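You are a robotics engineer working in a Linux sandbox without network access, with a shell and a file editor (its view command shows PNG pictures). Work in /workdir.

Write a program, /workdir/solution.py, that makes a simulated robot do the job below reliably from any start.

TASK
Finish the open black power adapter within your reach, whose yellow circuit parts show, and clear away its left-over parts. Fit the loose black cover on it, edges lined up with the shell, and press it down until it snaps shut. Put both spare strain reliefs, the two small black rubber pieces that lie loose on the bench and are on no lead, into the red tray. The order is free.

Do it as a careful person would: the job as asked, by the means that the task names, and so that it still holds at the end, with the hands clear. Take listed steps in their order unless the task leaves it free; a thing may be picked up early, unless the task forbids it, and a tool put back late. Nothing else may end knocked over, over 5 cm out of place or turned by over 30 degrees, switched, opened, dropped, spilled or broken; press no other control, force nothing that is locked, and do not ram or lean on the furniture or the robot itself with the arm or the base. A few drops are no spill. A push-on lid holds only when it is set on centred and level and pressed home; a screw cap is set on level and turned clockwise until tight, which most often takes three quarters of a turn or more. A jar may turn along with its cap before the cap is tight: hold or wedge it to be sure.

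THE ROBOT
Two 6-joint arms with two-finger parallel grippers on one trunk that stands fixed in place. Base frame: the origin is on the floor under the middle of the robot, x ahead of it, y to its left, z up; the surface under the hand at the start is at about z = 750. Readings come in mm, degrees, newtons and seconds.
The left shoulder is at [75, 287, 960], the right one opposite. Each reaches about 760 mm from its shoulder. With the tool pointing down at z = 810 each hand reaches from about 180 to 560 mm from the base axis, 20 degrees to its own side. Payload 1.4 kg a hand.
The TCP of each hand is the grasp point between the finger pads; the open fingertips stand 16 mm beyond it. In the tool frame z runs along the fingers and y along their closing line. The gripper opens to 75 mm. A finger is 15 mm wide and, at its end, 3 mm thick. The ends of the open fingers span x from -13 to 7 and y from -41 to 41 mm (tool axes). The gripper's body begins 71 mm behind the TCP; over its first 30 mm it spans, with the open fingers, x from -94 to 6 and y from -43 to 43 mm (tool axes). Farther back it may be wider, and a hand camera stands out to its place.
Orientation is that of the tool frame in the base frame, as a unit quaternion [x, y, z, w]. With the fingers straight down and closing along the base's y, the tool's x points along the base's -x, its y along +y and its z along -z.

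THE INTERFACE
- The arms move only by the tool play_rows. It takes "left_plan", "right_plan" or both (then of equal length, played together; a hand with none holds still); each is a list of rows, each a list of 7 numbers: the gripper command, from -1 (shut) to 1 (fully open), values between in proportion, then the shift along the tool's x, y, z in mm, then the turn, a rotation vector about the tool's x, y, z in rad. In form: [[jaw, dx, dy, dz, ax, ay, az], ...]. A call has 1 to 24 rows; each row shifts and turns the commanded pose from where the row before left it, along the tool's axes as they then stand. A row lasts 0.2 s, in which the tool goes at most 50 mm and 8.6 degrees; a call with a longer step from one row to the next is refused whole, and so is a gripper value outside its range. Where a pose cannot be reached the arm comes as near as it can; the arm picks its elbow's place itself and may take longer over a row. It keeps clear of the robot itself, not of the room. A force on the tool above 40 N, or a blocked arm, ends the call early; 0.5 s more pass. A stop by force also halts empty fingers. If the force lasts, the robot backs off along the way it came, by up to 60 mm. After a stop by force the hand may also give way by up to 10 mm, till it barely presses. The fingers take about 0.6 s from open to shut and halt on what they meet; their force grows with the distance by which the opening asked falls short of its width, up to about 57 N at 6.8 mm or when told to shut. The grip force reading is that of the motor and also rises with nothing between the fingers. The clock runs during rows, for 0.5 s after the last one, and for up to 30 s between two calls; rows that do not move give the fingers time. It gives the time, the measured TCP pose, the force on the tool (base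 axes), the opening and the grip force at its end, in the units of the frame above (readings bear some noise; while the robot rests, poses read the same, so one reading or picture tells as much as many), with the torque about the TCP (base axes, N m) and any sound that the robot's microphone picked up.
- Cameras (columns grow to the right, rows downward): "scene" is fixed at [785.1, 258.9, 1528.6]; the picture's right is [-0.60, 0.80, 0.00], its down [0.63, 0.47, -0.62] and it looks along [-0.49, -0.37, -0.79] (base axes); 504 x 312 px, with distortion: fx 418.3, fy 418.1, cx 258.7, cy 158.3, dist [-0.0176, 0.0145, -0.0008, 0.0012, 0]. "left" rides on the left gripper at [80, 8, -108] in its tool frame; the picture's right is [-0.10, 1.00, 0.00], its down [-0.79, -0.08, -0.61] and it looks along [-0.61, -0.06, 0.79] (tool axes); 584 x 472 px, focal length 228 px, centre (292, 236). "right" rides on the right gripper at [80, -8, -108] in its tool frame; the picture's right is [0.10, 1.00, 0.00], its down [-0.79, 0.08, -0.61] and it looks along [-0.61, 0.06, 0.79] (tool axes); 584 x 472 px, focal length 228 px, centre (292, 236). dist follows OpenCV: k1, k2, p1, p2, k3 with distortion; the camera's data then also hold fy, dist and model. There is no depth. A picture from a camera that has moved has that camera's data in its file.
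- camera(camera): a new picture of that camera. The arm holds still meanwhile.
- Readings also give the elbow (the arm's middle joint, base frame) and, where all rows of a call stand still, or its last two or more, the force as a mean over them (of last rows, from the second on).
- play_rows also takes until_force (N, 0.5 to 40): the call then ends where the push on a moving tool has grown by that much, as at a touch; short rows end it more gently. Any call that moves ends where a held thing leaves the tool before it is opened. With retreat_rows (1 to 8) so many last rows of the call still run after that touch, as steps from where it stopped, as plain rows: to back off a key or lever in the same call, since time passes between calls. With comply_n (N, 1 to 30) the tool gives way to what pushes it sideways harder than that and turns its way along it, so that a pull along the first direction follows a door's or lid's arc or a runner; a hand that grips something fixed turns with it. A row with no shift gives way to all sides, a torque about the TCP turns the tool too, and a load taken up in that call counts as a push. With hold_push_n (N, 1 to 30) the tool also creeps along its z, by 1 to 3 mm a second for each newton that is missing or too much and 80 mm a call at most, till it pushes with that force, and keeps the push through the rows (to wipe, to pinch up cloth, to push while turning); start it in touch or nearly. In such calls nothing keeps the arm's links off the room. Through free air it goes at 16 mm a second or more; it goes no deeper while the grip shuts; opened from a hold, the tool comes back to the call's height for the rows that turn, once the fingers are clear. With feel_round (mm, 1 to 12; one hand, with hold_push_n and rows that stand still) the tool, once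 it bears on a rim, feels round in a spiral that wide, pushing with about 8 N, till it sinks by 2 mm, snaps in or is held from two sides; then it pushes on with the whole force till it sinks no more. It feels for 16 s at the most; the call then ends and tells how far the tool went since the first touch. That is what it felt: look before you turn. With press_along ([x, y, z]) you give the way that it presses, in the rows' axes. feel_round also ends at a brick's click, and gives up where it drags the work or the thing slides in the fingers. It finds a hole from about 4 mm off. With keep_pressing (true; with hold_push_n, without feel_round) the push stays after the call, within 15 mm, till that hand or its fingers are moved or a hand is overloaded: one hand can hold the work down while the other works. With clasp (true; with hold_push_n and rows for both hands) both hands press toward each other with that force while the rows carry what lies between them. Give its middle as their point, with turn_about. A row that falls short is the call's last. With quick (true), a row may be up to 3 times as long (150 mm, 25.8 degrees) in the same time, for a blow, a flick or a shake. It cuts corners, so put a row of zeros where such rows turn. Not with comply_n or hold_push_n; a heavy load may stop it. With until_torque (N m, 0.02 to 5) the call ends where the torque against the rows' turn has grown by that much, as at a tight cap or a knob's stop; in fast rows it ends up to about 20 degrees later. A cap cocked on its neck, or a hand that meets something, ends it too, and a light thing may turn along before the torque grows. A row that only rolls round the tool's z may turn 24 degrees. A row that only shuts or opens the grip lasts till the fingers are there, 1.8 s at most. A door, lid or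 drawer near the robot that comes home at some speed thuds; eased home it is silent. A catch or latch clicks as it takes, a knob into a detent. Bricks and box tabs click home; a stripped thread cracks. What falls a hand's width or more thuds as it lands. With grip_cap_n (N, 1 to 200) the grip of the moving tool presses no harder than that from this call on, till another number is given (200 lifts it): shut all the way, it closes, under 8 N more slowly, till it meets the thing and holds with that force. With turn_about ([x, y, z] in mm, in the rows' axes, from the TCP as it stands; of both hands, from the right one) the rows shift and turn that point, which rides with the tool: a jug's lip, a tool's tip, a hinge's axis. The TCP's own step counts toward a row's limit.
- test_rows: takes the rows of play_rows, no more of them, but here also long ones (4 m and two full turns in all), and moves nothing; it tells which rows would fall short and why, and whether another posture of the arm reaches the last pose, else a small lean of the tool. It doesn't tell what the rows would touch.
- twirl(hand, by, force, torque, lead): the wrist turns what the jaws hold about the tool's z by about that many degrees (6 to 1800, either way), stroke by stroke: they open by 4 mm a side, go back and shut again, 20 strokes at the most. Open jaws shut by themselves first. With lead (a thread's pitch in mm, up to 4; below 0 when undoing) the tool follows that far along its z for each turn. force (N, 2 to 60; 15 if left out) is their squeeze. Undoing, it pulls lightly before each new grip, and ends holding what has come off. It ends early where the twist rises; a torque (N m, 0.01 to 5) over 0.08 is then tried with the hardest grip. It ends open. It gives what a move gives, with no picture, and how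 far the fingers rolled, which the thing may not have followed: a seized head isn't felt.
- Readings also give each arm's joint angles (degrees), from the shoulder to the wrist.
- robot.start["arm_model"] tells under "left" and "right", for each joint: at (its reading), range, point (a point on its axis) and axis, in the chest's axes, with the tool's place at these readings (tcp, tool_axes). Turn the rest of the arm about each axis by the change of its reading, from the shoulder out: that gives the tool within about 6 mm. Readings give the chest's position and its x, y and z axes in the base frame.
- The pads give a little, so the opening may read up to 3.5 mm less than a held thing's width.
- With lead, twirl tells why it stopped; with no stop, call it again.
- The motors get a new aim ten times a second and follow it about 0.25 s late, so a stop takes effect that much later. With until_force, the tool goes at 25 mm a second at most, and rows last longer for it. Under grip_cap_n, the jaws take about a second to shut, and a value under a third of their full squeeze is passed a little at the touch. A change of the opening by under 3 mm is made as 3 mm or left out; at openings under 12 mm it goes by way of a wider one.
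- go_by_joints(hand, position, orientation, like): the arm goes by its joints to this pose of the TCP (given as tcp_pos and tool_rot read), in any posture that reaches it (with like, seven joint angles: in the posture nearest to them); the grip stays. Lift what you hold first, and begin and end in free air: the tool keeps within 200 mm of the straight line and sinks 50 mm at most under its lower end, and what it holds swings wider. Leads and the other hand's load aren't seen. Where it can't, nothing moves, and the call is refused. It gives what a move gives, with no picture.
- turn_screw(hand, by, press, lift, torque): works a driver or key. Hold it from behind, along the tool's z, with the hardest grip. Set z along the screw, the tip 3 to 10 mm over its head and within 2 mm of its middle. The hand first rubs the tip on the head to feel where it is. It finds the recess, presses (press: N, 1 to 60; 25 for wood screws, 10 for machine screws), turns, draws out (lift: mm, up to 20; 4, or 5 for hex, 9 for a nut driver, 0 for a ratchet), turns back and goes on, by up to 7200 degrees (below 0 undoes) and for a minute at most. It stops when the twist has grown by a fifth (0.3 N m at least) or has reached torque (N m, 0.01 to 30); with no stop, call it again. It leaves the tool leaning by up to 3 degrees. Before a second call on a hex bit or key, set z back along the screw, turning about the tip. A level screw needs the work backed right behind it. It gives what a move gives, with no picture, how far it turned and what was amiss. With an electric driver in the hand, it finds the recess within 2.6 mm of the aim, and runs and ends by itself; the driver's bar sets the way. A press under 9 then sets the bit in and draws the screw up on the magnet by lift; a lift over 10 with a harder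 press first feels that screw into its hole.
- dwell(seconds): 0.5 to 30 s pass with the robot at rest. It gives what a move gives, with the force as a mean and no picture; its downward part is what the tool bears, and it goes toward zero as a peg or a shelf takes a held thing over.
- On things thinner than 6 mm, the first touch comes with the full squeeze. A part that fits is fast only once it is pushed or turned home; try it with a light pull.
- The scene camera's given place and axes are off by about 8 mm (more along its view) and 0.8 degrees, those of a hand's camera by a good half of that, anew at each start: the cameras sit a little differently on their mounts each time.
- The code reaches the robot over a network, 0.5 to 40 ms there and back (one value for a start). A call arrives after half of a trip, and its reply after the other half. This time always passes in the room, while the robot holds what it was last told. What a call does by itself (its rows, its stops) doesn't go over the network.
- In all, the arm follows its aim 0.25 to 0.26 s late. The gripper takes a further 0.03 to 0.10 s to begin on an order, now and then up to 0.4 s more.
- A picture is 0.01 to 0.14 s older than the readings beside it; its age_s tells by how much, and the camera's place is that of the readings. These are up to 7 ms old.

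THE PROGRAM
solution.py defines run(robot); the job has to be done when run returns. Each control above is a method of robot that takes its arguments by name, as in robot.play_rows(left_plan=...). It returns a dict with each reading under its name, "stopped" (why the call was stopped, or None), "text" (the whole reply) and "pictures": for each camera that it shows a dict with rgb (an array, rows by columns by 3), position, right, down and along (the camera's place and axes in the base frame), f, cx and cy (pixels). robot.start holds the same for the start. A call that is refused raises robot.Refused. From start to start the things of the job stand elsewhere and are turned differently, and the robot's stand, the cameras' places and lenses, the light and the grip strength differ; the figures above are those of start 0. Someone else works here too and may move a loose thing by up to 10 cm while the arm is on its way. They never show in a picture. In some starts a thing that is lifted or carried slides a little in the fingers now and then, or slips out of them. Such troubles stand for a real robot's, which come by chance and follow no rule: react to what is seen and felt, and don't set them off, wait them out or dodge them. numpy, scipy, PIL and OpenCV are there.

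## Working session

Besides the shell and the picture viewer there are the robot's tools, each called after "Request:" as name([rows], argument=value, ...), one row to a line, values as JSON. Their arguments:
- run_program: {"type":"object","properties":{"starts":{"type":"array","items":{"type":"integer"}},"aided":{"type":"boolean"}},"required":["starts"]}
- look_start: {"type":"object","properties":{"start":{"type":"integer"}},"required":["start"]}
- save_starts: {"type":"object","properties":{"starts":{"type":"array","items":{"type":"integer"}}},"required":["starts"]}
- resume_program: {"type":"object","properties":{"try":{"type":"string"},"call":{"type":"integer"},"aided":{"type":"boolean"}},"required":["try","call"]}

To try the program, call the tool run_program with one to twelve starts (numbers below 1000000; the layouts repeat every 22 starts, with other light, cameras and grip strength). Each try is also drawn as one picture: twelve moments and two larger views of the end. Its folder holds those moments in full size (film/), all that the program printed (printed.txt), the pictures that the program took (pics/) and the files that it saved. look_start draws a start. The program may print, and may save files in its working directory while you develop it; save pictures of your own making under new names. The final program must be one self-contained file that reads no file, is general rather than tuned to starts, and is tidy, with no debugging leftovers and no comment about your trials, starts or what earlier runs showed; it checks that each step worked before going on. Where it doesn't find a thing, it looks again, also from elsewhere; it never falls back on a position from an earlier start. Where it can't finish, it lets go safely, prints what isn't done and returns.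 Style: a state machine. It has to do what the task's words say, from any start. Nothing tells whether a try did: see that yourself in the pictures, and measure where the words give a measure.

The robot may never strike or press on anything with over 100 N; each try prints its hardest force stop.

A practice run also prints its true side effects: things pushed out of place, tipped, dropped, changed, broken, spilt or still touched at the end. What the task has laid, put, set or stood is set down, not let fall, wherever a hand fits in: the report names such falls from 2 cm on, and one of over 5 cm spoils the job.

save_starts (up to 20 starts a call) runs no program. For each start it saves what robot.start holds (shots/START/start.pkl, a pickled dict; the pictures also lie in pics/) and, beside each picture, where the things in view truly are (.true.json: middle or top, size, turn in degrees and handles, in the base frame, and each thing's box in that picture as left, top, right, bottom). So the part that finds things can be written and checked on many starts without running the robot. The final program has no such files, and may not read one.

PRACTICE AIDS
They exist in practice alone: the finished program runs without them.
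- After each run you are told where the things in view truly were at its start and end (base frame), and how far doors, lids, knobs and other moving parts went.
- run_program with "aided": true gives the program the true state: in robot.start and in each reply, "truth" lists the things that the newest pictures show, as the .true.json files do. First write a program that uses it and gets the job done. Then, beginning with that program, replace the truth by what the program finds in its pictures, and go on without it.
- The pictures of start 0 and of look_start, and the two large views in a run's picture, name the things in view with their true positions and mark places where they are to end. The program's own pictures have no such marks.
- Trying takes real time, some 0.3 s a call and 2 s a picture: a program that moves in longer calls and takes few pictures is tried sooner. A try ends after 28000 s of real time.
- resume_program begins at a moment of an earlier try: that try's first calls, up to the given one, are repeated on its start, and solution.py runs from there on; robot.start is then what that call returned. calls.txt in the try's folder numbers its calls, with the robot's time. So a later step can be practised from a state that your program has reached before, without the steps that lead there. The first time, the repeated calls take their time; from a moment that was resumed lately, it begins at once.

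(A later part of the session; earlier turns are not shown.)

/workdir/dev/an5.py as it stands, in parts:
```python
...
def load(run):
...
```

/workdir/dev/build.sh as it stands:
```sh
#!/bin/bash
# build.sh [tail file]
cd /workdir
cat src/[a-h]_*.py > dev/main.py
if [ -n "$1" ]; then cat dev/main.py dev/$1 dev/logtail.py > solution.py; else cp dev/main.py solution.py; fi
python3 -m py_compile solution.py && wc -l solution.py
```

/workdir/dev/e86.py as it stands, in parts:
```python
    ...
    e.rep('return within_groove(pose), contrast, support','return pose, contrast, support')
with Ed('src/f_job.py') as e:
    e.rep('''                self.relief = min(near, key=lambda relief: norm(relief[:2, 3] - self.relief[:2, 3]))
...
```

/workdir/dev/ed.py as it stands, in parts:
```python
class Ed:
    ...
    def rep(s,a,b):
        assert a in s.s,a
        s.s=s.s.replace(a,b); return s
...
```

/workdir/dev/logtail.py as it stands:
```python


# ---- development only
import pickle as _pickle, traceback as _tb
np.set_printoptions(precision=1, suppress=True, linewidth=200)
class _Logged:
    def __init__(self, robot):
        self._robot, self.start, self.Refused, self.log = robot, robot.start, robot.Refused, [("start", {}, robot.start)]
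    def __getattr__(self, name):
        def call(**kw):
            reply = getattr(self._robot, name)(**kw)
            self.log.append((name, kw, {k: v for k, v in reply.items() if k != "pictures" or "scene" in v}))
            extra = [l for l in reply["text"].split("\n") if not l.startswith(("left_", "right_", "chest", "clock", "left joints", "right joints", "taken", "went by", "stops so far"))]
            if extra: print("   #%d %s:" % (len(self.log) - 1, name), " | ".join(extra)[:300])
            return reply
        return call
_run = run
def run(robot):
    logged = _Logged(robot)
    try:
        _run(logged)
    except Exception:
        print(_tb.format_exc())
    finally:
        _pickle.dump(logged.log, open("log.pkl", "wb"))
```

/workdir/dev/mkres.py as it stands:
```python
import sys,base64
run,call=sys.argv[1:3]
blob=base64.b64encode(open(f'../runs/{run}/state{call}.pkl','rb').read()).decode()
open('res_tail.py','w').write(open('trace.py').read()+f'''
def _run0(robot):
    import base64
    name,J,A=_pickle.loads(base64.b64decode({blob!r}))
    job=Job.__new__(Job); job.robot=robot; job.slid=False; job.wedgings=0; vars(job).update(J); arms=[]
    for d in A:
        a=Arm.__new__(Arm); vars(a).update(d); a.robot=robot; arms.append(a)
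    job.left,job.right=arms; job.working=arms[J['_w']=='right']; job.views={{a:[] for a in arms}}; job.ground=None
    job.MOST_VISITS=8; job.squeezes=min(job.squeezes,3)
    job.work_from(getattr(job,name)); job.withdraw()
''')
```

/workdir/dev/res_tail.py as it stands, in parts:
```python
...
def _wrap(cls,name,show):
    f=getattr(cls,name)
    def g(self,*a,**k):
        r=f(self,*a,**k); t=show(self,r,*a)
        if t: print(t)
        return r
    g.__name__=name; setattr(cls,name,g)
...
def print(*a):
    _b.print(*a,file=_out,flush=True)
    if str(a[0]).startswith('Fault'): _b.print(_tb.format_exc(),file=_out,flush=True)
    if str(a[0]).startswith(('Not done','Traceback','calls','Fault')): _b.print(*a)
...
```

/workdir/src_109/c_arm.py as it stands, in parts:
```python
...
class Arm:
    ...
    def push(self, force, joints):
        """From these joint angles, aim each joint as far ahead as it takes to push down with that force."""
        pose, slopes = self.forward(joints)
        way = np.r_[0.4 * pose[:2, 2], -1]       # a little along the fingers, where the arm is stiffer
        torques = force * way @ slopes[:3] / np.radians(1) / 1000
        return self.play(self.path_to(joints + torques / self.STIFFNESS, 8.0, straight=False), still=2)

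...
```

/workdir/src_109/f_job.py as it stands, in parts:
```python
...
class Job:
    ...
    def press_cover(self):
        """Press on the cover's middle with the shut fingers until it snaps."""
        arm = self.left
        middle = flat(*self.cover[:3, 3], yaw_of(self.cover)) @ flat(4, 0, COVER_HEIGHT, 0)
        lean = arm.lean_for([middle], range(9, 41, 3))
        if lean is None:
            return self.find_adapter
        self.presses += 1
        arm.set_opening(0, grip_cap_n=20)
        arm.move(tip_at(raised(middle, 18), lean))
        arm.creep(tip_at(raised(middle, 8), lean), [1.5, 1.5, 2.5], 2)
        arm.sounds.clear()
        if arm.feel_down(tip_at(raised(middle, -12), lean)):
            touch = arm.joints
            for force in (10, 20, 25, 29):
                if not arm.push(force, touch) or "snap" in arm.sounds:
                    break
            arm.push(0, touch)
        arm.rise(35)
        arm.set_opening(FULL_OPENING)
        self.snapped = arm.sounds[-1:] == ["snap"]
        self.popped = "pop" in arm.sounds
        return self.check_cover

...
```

```bash
cd /workdir/runs; ls 109_start374/pics | tr '\n' ' '; echo; ls 109_start376/pics | tr '\n' ' '; echo; ls 109_start373/pics | tr '\n' ' '; echo; sed -n 120,200p 109_start374/calls.txt | awk '{printf "%s:%s ",$1,$4}'
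```

```text
000_left.json 000_left.png 000_right.json 000_right.png 000_scene.json 000_scene.png 009_left.json 009_left.png 011_left.json 011_left.png 013_left.json 013_left.png 018_left.json 018_left.png 020_left.json 020_left.png 040_left.json 040_left.png 043_left.json 043_left.png 050_left.json 050_left.png 058_left.json 058_left.png 060_left.json 060_left.png 065_left.json 065_left.png 070_left.json 070_left.png 073_left.json 073_left.png 092_left.json 092_left.png 096_left.json 096_left.png 110_left.json 110_left.png 127_left.json 127_left.png 133_left.json 133_left.png 138_left.json 138_left.png 142_left.json 142_left.png 173_left.json 173_left.png 215_left.json 215_left.png 221_scene.json 221_scene.png 224_right.json 224_right.png 229_right.json 229_right.png 231_right.json 231_right.png 233_right.json 233_right.png 238_right.json 238_right.png 240_right.json 240_right.png 267_right.json 267_right.png 273_right.json 273_right.png 276_right.json 276_right.png 307_right.json 307_right.png 312_right.json 312_right.png 317_right.json 317_right.png 319_right.json 319_right.png 345_right.json 345_right.png 351_right.json 351_right.png 354_right.json 354_right.png 380_right.json 380_right.png 
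000_left.json 000_left.png 000_right.json 000_right.png 000_scene.json 000_scene.png 009_left.json 009_left.png 011_left.json 011_left.png 013_left.json 013_left.png 018_left.json 018_left.png 020_left.json 020_left.png 037_left.json 037_left.png 041_left.json 041_left.png 044_left.json 044_left.png 060_left.json 060_left.png 062_left.json 062_left.png 067_left.json 067_left.png 073_left.json 073_left.png 075_left.json 075_left.png 090_left.json 090_left.png 093_left.json 093_left.png 107_left.json 107_left.png 129_left.json 129_left.png 132_left.json 132_left.png 163_left.json 163_left.png 200_left.json 200_left.png 206_scene.json 206_scene.png 209_right.json 209_right.png 214_right.json 214_right.png 216_right.json 216_right.png 218_right.json 218_right.png 223_right.json 223_right.png 225_right.json 225_right.png 254_right.json 254_right.png 260_right.json 260_right.png 263_right.json 263_right.png 287_right.json 287_right.png 291_right.json 291_right.png 296_right.json 296_right.png 298_right.json 298_right.png 328_right.json 328_right.png 334_right.json 334_right.png 337_right.json 337_right.png 369_right.json 369_right.png 
000_left.json 000_left.png 000_right.json 000_right.png 000_scene.json 000_scene.png 009_left.json 009_left.png 011_left.json 011_left.png 013_left.json 013_left.png 018_left.json 018_left.png 020_left.json 020_left.png 038_left.json 038_left.png 042_left.json 042_left.png 045_left.json 045_left.png 062_left.json 062_left.png 065_left.json 065_left.png 070_left.json 070_left.png 076_left.json 076_left.png 078_left.json 078_left.png 098_left.json 098_left.png 101_left.json 101_left.png 116_left.json 116_left.png 148_left.json 148_left.png 152_left.json 152_left.png 156_left.json 156_left.png 180_left.json 180_left.png 217_left.json 217_left.png 223_scene.json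 223_scene.png 226_right.json 226_right.png 231_right.json 231_right.png 233_right.json 233_right.png 235_right.json 235_right.png 239_right.json 239_right.png 242_right.json 242_right.png 275_right.json 275_right.png 280_right.json 280_right.png 284_right.json 284_right.png 308_right.json 308_right.png 313_right.json 313_right.png 317_right.json 317_right.png 319_right.json 319_right.png 354_right.json 354_right.png 360_right.json 360_right.png 363_right.json 363_right.png 386_right.json 386_right.png 
120:play_rows 121:camera 122:play_rows 123:play_rows 124:camera 125:play_rows 126:play_rows 127:play_rows 128:play_rows 129:play_rows 130:play_rows 131:play_rows 132:play_rows 133:play_rows 134:play_rows 135:play_rows 136:play_rows 137:play_rows 138:play_rows 139:play_rows 140:play_rows 141:play_rows 142:play_rows 143:play_rows 144:play_rows 145:play_rows 146:play_rows 147:play_rows 148:play_rows 149:play_rows 150:play_rows 151:camera 152:play_rows 153:play_rows 154:play_rows 155:play_rows 156:play_rows 157:play_rows 158:play_rows 159:play_rows 160:play_rows 161:play_rows 162:play_rows 163:play_rows 164:play_rows 165:play_rows 166:play_rows 167:play_rows 168:play_rows 169:play_rows 170:play_rows 171:play_rows 172:play_rows 173:play_rows 174:play_rows 175:play_rows 176:play_rows 177:play_rows 178:play_rows 179:play_rows 180:play_rows 181:play_rows 182:play_rows 183:play_rows 184:play_rows 185:play_rows 186:play_rows 187:play_rows 188:play_rows 189:camera 190:play_rows 191:play_rows 192:play_rows 193:play_rows 194:camera 195:play_rows 196:play_rows 197:camera 198:play_rows 199:play_rows 200:play_rows 
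```

```bash
cd /workdir/runs; python3 - <<'E'
import pickle,glob,numpy as np
out=[]
for f in sorted(glob.glob('/workdir/runs/09[0-9]_start*/log.pkl')+glob.glob('/workdir/runs/10[0-8]_start*/log.pkl')):
    try: L=pickle.load(open(f,'rb'))
    except Exception as e: continue
    k=[i for i,(n,a,r) in enumerate(L) if 'snap' in str(r.get('heard'))]
    for i in k:
        z=None
        for j in range(i+1,min(i+6,len(L))):
            T={t['name']:t for t in L[j][2].get('truth',[])}
            if 'adapter cover' in T: z=T['adapter cover']['centre'][2]
        out.append('%s F%.0f z%s'%(f.split('/')[-2].replace('_start',':'),L[i][2]['left_ft_force'][2],z))
print(len(out)); print('; '.join(out))
E
cd ../dev; python3 - <<'E'
from ed import Ed
with Ed('src/f_job.py') as e:
    e.rep('''                if not arm.push(force, touch) or "snap" in arm.sounds:
''','''                if not arm.push(force, touch) or force > 20 and "snap" in arm.sounds:
''')
    e.rep('''"""Press on the cover's middle with the shut fingers until it snaps."""''','''"""Press on the cover's middle with the shut fingers, firmly and until it has snapped."""''')
E
python3 mkres.py 106_start356 188; cat >> res_tail.py <<'E'
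_wrap(Arm,'push',lambda s,r,f,j:'  push %s F%.1f heard %s %s'%(f,s.force[2],s.reply.get('heard'),[(t['centre'],t['foot_top_z']) for t in s.reply.get('truth',[]) if t['name']=='adapter cover']))
E
./build.sh res_tail.py
```

```text
74
094:264 F23 z784.0; 094:266 F24 z784.0; 094:267 F18 z784.0; 094:268 F18 z784.0; 094:269 F18 z784.0; 094:270 F22 z784.0; 094:271 F-0 z785.0; 094:274 F23 z784.0; 094:275 F24 z784.0; 095:265 F23 z784.0; 095:276 F18 z784.0; 097:287 F18 z784.0; 097:298 F23 z784.0; 098:277 F19 z784.0; 098:278 F18 z784.0; 098:279 F18 z784.0; 098:280 F2 z785.0; 098:281 F0 z785.0; 098:282 F18 z784.0; 098:283 F24 z784.0; 098:284 F18 z784.0; 098:285 F21 z784.0; 101:308 F18 z784.0; 101:309 F19 z784.0; 101:310 F24 z784.0; 101:311 F17 z784.0; 101:312 F23 z784.0; 101:313 F0 z785.0; 101:314 F23 z784.0; 101:315 F17 z784.0; 101:317 F-0 z785.0; 101:318 F19 z784.0; 101:319 F23 z784.0; 102:320 F19 z784.0; 102:321 F8 z785.0; 102:322 F17 z784.0; 102:323 F19 z784.0; 102:324 F1 z785.0; 102:325 F19 z784.0; 102:326 F19 z784.0; 102:327 F19 z784.0; 102:328 F23 z784.0; 102:329 F22 z784.0; 104:340 F19 z784.0; 104:341 F18 z784.0; 104:342 F1 z785.0; 104:343 F18 z784.0; 104:344 F17 z784.0; 104:345 F19 z784.0; 104:346 F19 z784.0; 104:347 F23 z784.0; 104:348 F19 z784.0; 105:339 F18 z784.0; 105:349 F23 z784.0; 105:350 F18 z784.0; 105:351 F22 z784.0; 105:352 F19 z784.0; 105:353 F22 z784.0; 105:354 F18 z784.0; 105:355 F18 z784.0; 106:356 F9 z785.0; 106:357 F21 z784.0; 106:358 F23 z784.0; 106:359 F22 z784.0; 106:360 F24 z784.0; 106:361 F18 z784.0; 106:362 F19 z784.0; 106:363 F23 z784.0; 106:365 F19 z784.0; 107:364 F23 z785.0; 107:364 F22 z785.0; 108:364 F22 z784.0; 108:366 F21 z784.0; 108:368 F20 z784.0
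2124 solution.py
```

Request:
resume_program(try="106_start356", call=188, aided=true)

```text
start 356: the program ran to its end; ended at 198 s after 31 calls; force stops 0; side effects: none; picture: runs/110_start356/film.png
truly, at the start (base frame, mm): closed power adapter middle [453.0, 49.0, 772.0], turned -133.0 degrees; spare strain relief middle [330.0, 165.0, 754.0], turned 59.0 degrees; red reject tray middle [560.0, -93.0, 775.0], turned -128.0 degrees; spare strain relief middle [371.0, 11.0, 760.0], turned -83.0 degrees; white rag middle [185.0, -96.0, 762.0], its own corners [[270.0, -76.0, 760.0], [216.0, -102.0, 753.0], [155.0, -191.0, 758.0], [103.0, -5.0, 742.0]], 49% lying open; output lead middle [384.0, 134.0, 756.0]; strain relief middle [400.0, 77.0, 773.0], turned -133.0 degrees; coiled lead middle [436.0, 215.0, 755.0], turned 47.0 degrees; plug lead middle [460.0, 261.0, 752.0]; white rag middle [330.0, -329.0, 764.0], its own corners [[411.0, -293.0, 755.0], [351.0, -317.0, 751.0], [230.0, -387.0, 753.0], [329.0, -207.0, 751.0]], 40% lying open; adapter cover middle [523.0, 113.0, 765.0], turned -135.0 degrees; barrel plug middle [512.0, 295.0, 755.0], turned -135.0 degrees
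truly, at the end (base frame, mm): closed power adapter middle [453.0, 46.0, 772.0], turned -133.0 degrees; spare strain relief middle [330.0, 165.0, 754.0], turned 59.0 degrees; red reject tray middle [560.0, -93.0, 775.0], turned -128.0 degrees; spare strain relief middle [371.0, 11.0, 760.0], turned -83.0 degrees; white rag middle [330.0, -329.0, 764.0], its own corners [[411.0, -293.0, 755.0], [351.0, -317.0, 751.0], [230.0, -387.0, 753.0], [329.0, -207.0, 751.0]], 40% lying open; white rag middle [185.0, -96.0, 762.0], its own corners [[270.0, -76.0, 760.0], [216.0, -102.0, 753.0], [155.0, -191.0, 758.0], [103.0, -5.0, 742.0]], 49% lying open; plug lead middle [460.0, 261.0, 752.0]; coiled lead middle [436.0, 215.0, 755.0], turned 47.0 degrees; adapter cover middle [453.0, 46.0, 784.0], turned -133.0 degrees; barrel plug middle [512.0, 295.0, 755.0], turned -135.0 degrees; strain relief middle [400.0, 74.0, 773.0], turned -136.0 degrees; output lead middle [385.0, 133.0, 756.0]; aluminium profile middle [672.0, -205.0, 770.0], turned -133.0 degrees
truly, parts that move: desk fan speed dial turns from 0 (shut) to 120 (open) degrees: 0 at the start, 0 to 0 on the way, 0 at the end
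calls 32 pictures 1
```

```bash
cd /workdir/runs; cut -c1-170 110_start356/trace.txt; python3 - <<'E'
import pickle,numpy as np
for run in ('094_start271','098_start280','101_start313','102_start321','102_start324','104_start342','107_start364'):
    L=pickle.load(open(f'/workdir/runs/{run}/log.pkl','rb'))
    k=[i for i,(n,a,r) in enumerate(L) if 'snap' in str(r.get('heard'))]
    print(run,k,[L[i][2]['heard'] for i in k])
    for i in range(k[0]-4,k[0]+4):
        r=L[i][2]; T={t['name']:t for t in r.get('truth',[])}
        print(' ',i,L[i][0][:4],r.get('left_tcp_pos'),r.get('left_ft_force'),r.get('left_width'),r.get('heard'),T.get('adapter cover',{}).get('centre'))
E
```

```text
== press_cover #0
  feel True tip z 791.6
  push 10 F9.2 heard None [([454.0, 46.0, 785.0], [775.0, 794.0])]
  push 20 F17.7 heard None [([454.0, 46.0, 784.0], [774.0, 795.0])]
   #24 play_rows: heard: snap
  push 25 F21.6 heard snap [([453.0, 46.0, 784.0], [774.0, 793.0])]
  push 0 F1.3 heard None [([453.0, 46.0, 784.0], [774.0, 793.0])]
== check_cover #27
  #28 on shell [ 0.   0.  16.7  0.5  0.2 -0. ] truth [-0.   0.  18.5] yaw 0 tilt 0 | adapter [453.0, 46.0] -133 0
calls 32 pictures 1
094_start271 [159] ['snap']
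  155 play [493.7, -59.3, 809.7] [-1.9, 1.9, 5.0] 0.0 None [489.0, -58.0, 785.0]
  156 play [493.5, -59.5, 809.4] [-4.4, 2.7, 4.7] 0.0 None [489.0, -58.0, 785.0]
  157 play [493.5, -61.0, 809.3] [-9.5, 8.0, 4.9] 0.0 None [490.0, -59.0, 785.0]
  158 play [495.1, -60.5, 809.1] [-5.8, 4.7, 6.0] 0.0 None [491.0, -59.0, 785.0]
  159 play [496.5, -60.8, 811.0] [3.4, -1.3, -0.2] 0.0 snap [491.0, -59.0, 785.0]
  160 play [495.7, -60.5, 808.4] [-4.4, 3.1, 8.0] 0.0 None [491.0, -59.0, 785.0]
  161 play [496.7, -61.6, 810.9] [0.1, 0.6, 0.5] 0.0 None [491.0, -59.0, 785.0]
  162 play [496.2, -62.4, 845.7] [5.1, -4.3, -2.6] 0.0 None [491.0, -59.0, 785.0]
098_start280 [186] ['snap']
  182 play [457.4, 48.9, 816.8] [-7.0, 4.6, -0.6] 0.0 None [453.0, 49.0, 785.0]
  183 play [458.6, 50.1, 814.8] [-6.4, 2.9, 0.3] 0.0 None [453.0, 49.0, 785.0]
  184 play [458.7, 48.6, 813.1] [1.6, 0.6, -0.4] 0.0 None [453.0, 49.0, 785.0]
  185 play [460.3, 49.7, 810.5] [-8.5, 5.1, 0.9] 0.0 None [453.0, 49.0, 785.0]
  186 play [459.5, 48.6, 810.2] [0.4, 0.1, 2.3] 0.0 snap [453.0, 49.0, 785.0]
  187 play [459.7, 49.1, 809.9] [-0.9, 0.2, 3.3] 0.0 None [453.0, 49.0, 785.0]
  188 play [460.0, 49.4, 809.8] [-2.6, 2.4, 5.3] 0.0 None [453.0, 49.0, 785.0]
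  189 play [459.9, 50.0, 810.6] [7.8, -5.3, 0.5] 0.0 None [453.0, 49.0, 785.0]
101_start313 [203] ['snap']
  199 play [490.0, 1.8, 817.6] [-6.2, 4.6, 4.1] 0.0 None [489.0, 13.0, 785.0]
  200 play [492.0, 0.8, 817.5] [-9.1, 4.7, 3.9] 0.0 None [491.0, 12.0, 785.0]
  201 play [491.2, -0.6, 817.4] [-5.7, 2.8, 4.9] 0.0 None [491.0, 12.0, 785.0]
  202 play [492.0, 0.4, 817.4] [0.6, -1.2, 5.2] 0.0 None [491.0, 12.0, 785.0]
  203 play [492.1, 1.4, 819.0] [2.9, -1.1, 0.3] 0.0 snap [491.0, 12.0, 785.0]
  204 play [491.5, 0.9, 816.0] [-0.9, 0.4, 8.9] 0.0 None [491.0, 12.0, 785.0]
  205 play [491.9, 0.8, 818.9] [2.1, -1.6, 0.6] 0.0 None [491.0, 12.0, 785.0]
  206 play [491.8, 1.0, 851.4] [6.8, -4.5, -2.6] 0.0 None [491.0, 12.0, 785.0]
102_start321 [272] ['snap']
  268 play [569.0, 5.5, 805.5] [5.6, -3.6, 3.8] 0.0 None [564.0, 8.0, 785.0]
  269 play [569.1, 5.6, 805.2] [-1.4, 0.7, 4.8] 0.0 None [564.0, 8.0, 785.0]
  270 play [569.4, 5.5, 805.2] [2.4, -1.7, 5.5] 0.0 None [564.0, 8.0, 785.0]
  271 play [570.5, 5.8, 806.7] [8.3, -5.2, -0.5] 0.0 None [564.0, 8.0, 785.0]
  272 play [568.8, 5.0, 804.1] [-4.3, 2.5, 8.0] 0.0 snap [564.0, 8.0, 785.0]
  273 play [570.0, 4.2, 806.1] [-0.7, 1.2, -0.8] 0.0 None [564.0, 8.0, 785.0]
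  274 play [569.3, 3.9, 842.2] [10.3, -6.0, -0.3] 0.0 None [564.0, 8.0, 785.0]
  275 play [569.7, 5.2, 841.3] [-0.5, 0.6, -0.3] 75.0 None [564.0, 8.0, 785.0]
102_start324 [186] ['snap']
  182 play [459.9, 46.7, 810.3] [3.5, -2.4, 3.8] 0.0 None [453.0, 49.0, 785.0]
  183 play [460.6, 48.0, 810.2] [-1.3, 1.6, 4.6] 0.0 None [453.0, 49.0, 785.0]
  184 play [459.6, 46.6, 810.0] [0.7, 1.0, 4.9] 0.0 None [453.0, 49.0, 785.0]
  185 play [459.9, 47.0, 809.8] [1.5, -1.2, 7.3] 0.0 None [453.0, 49.0, 785.0]
  186 play [459.1, 47.0, 811.0] [5.0, -2.7, 1.3] 0.0 snap [453.0, 49.0, 785.0]
  187 play [458.3, 47.3, 809.7] [-4.0, 3.8, 7.5] 0.0 None [453.0, 49.0, 785.0]
  188 play [459.1, 47.3, 810.7] [-0.2, 0.6, 0.4] 0.0 None [453.0, 49.0, 785.0]
  189 play [459.6, 47.2, 844.3] [-0.4, 1.0, -2.3] 0.0 None [453.0, 49.0, 785.0]
104_start342 [156] ['snap']
  152 play [458.8, 29.5, 823.5] [-8.7, 6.5, 0.3] 0.0 None [453.0, 49.0, 785.0]
  153 play [458.4, 31.2, 820.4] [-4.8, 3.6, 0.3] 0.0 None [453.0, 49.0, 785.0]
  154 play [459.6, 29.5, 819.1] [-8.1, 6.1, 0.2] 0.0 None [453.0, 49.0, 785.0]
  155 play [460.6, 28.3, 818.6] [-5.1, 4.2, 0.6] 0.0 None [453.0, 49.0, 785.0]
  156 play [459.3, 30.1, 814.7] [-8.1, 5.9, 0.8] 0.0 snap [453.0, 49.0, 785.0]
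  157 play [459.1, 29.4, 814.9] [3.0, -2.0, 2.7] 0.0 None [453.0, 49.0, 785.0]
  158 play [459.1, 29.4, 814.9] [4.5, -1.8, 3.5] 0.0 None [453.0, 49.0, 785.0]
  159 play [459.0, 29.6, 814.7] [-2.0, 2.5, 2.9] 0.0 None [453.0, 49.0, 785.0]
107_start364 [228, 515] ['snap', 'snap']
  224 play [451.6, 16.4, 815.1] [0.6, 0.2, 5.8] 0.0 None [448.0, 37.0, 785.0]
  225 play [451.4, 17.2, 816.4] [2.7, -2.3, 0.2] 0.0 None [448.0, 37.0, 785.0]
  226 play [450.5, 16.4, 813.4] [-4.9, 3.1, 7.7] 0.0 None [448.0, 37.0, 785.0]
  227 play [449.4, 15.9, 810.7] [-2.5, 1.7, 17.1] 0.0 None [448.0, 36.0, 785.0]
  228 play [449.0, 16.2, 809.3] [0.0, -0.1, 22.8] 0.0 snap [448.0, 37.0, 784.0]
  229 play [450.8, 16.3, 815.6] [1.4, -0.4, 0.5] 0.0 None [448.0, 37.0, 784.0]
  230 play [450.2, 17.3, 849.0] [0.4, -1.4, -1.6] 0.0 pop [448.0, 36.0, 785.0]
  231 play [449.9, 17.1, 851.4] [3.0, -1.6, -1.1] 74.9 None [448.0, 36.0, 785.0]
```

```bash
cd /workdir; cat > solution.py <<'E'
def run(robot):
    def show(tag, r):
        T = {t['name']: t for t in r.get('truth', [])}
        print(tag, r.get('left_tcp_pos'), r.get('left_ft_force'), r.get('heard'), r.get('stopped'),
              [(T[n]['centre'], T[n].get('foot_top_z'), T[n]['tilt']) for n in ('adapter cover', 'closed power adapter') if n in T])
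    show('start', robot.start)
    for f in (15, 22, 28):
        show(f'push {f}', robot.play_rows(left_plan=[[-1, 0, 0, 0, 0, 0, 0]] * 12, hold_push_n=f))
    show('lift', robot.play_rows(left_plan=[[-1, 0, 0, -15, 0, 0, 0]] * 4))
    show('dwell', robot.dwell(seconds=3))
    show('cam', robot.camera(camera='left'))
E
```

```text
(no output)
```

Request:
resume_program(try="104_start342", call=159, aided=true)

```text
start 342: the program ran to its end; ended at 155 s after 6 calls; force stops 0; side effects: adapter/cap is still touched; picture: runs/111_start342/film.png
truly, at the start (base frame, mm): closed power adapter middle [453.0, 49.0, 772.0], turned -133.0 degrees; spare strain relief middle [396.0, -25.0, 753.0], turned -25.0 degrees; red reject tray middle [557.0, -112.0, 775.0], turned -128.0 degrees; spare strain relief middle [366.0, 14.0, 760.0], turned 119.0 degrees; output lead middle [384.0, 134.0, 756.0]; strain relief middle [400.0, 77.0, 773.0], turned -133.0 degrees; white rag middle [185.0, -96.0, 762.0], its own corners [[270.0, -76.0, 760.0], [216.0, -102.0, 753.0], [156.0, -191.0, 758.0], [103.0, -5.0, 742.0]], 49% lying open; coiled lead middle [436.0, 215.0, 755.0], turned 47.0 degrees; white rag middle [330.0, -329.0, 764.0], its own corners [[411.0, -293.0, 755.0], [351.0, -317.0, 751.0], [230.0, -387.0, 753.0], [329.0, -207.0, 751.0]], 40% lying open; plug lead middle [460.0, 261.0, 752.0]; adapter cover middle [523.0, 113.0, 765.0], turned -135.0 degrees; barrel plug middle [512.0, 295.0, 755.0], turned -135.0 degrees; aluminium profile middle [672.0, -205.0, 770.0], turned -133.0 degrees
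truly, at the end (base frame, mm): closed power adapter middle [453.0, 49.0, 772.0], turned -133.0 degrees; spare strain relief middle [396.0, -25.0, 753.0], turned -25.0 degrees; red reject tray middle [557.0, -112.0, 775.0], turned -128.0 degrees; spare strain relief middle [366.0, 14.0, 760.0], turned 119.0 degrees; adapter cover middle [453.0, 49.0, 785.0], turned -133.0 degrees; strain relief middle [400.0, 77.0, 773.0], turned -133.0 degrees; output lead middle [384.0, 134.0, 756.0]; coiled lead middle [436.0, 215.0, 755.0], turned 47.0 degrees; plug lead middle [460.0, 261.0, 752.0]; white rag middle [330.0, -329.0, 764.0], its own corners [[411.0, -293.0, 755.0], [351.0, -317.0, 751.0], [230.0, -387.0, 753.0], [329.0, -207.0, 751.0]], 40% lying open; barrel plug middle [512.0, 295.0, 755.0], turned -135.0 degrees; white rag middle [185.0, -96.0, 762.0], its own corners [[270.0, -76.0, 760.0], [216.0, -102.0, 753.0], [156.0, -191.0, 758.0], [103.0, -5.0, 742.0]], 49% lying open; aluminium profile middle [672.0, -205.0, 770.0], turned -133.0 degrees
start [459.2, 29.5, 814.7] [-2.2, 1.6, 2.5] None None [([453.0, 49.0, 785.0], [775.0, 794.0], 0), ([453.0, 49.0, 772.0], [756.0, 788.0], 0)]
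push 15 [459.6, 29.1, 811.6] [-6.3, 4.6, 12.9] None None [([453.0, 49.0, 785.0], [775.0, 794.0], 0), ([453.0, 49.0, 772.0], [756.0, 788.0], 0)]
push 22 [459.9, 28.4, 809.7] [-7.0, 5.4, 20.7] None None [([453.0, 49.0, 785.0], [775.0, 794.0], 0), ([453.0, 49.0, 772.0], [756.0, 788.0], 0)]
push 28 [460.5, 27.9, 808.0] [-9.0, 6.7, 27.4] None None [([453.0, 49.0, 785.0], [775.0, 794.0], 0), ([453.0, 49.0, 772.0], [756.0, 788.0], 0)]
lift [460.7, 30.2, 813.3] [4.2, -3.0, 9.4] None None [([453.0, 49.0, 785.0], [775.0, 794.0], 0), ([453.0, 49.0, 772.0], [756.0, 788.0], 0)]
dwell [460.7, 30.1, 813.2] [3.1, -2.6, 9.0] None None [([453.0, 49.0, 785.0], [775.0, 794.0], 0), ([453.0, 49.0, 772.0], [756.0, 788.0], 0)]
cam None None None None [([453.0, 49.0, 785.0], [775.0, 794.0], 0), ([453.0, 49.0, 772.0], [756.0, 788.0], 0)]
```

```bash
cd /workdir; cat runs/111_start342/printed.txt; cp dev/clean_109.py solution.py
```

```text
start [459.2, 29.5, 814.7] [-2.2, 1.6, 2.5] None None [([453.0, 49.0, 785.0], [775.0, 794.0], 0), ([453.0, 49.0, 772.0], [756.0, 788.0], 0)]
push 15 [459.6, 29.1, 811.6] [-6.3, 4.6, 12.9] None None [([453.0, 49.0, 785.0], [775.0, 794.0], 0), ([453.0, 49.0, 772.0], [756.0, 788.0], 0)]
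push 22 [459.9, 28.4, 809.7] [-7.0, 5.4, 20.7] None None [([453.0, 49.0, 785.0], [775.0, 794.0], 0), ([453.0, 49.0, 772.0], [756.0, 788.0], 0)]
push 28 [460.5, 27.9, 808.0] [-9.0, 6.7, 27.4] None None [([453.0, 49.0, 785.0], [775.0, 794.0], 0), ([453.0, 49.0, 772.0], [756.0, 788.0], 0)]
lift [460.7, 30.2, 813.3] [4.2, -3.0, 9.4] None None [([453.0, 49.0, 785.0], [775.0, 794.0], 0), ([453.0, 49.0, 772.0], [756.0, 788.0], 0)]
dwell [460.7, 30.1, 813.2] [3.1, -2.6, 9.0] None None [([453.0, 49.0, 785.0], [775.0, 794.0], 0), ([453.0, 49.0, 772.0], [756.0, 788.0], 0)]
cam None None None None [([453.0, 49.0, 785.0], [775.0, 794.0], 0), ([453.0, 49.0, 772.0], [756.0, 788.0], 0)]
```

```bash
cd /workdir; cp src_109/*.py src/; cd dev; ./build.sh; cmp ../solution.py clean_109.py && cmp ../solution.py ../runs/109_start370/solution.py && echo same
```

```text
1986 solution.py
same
```

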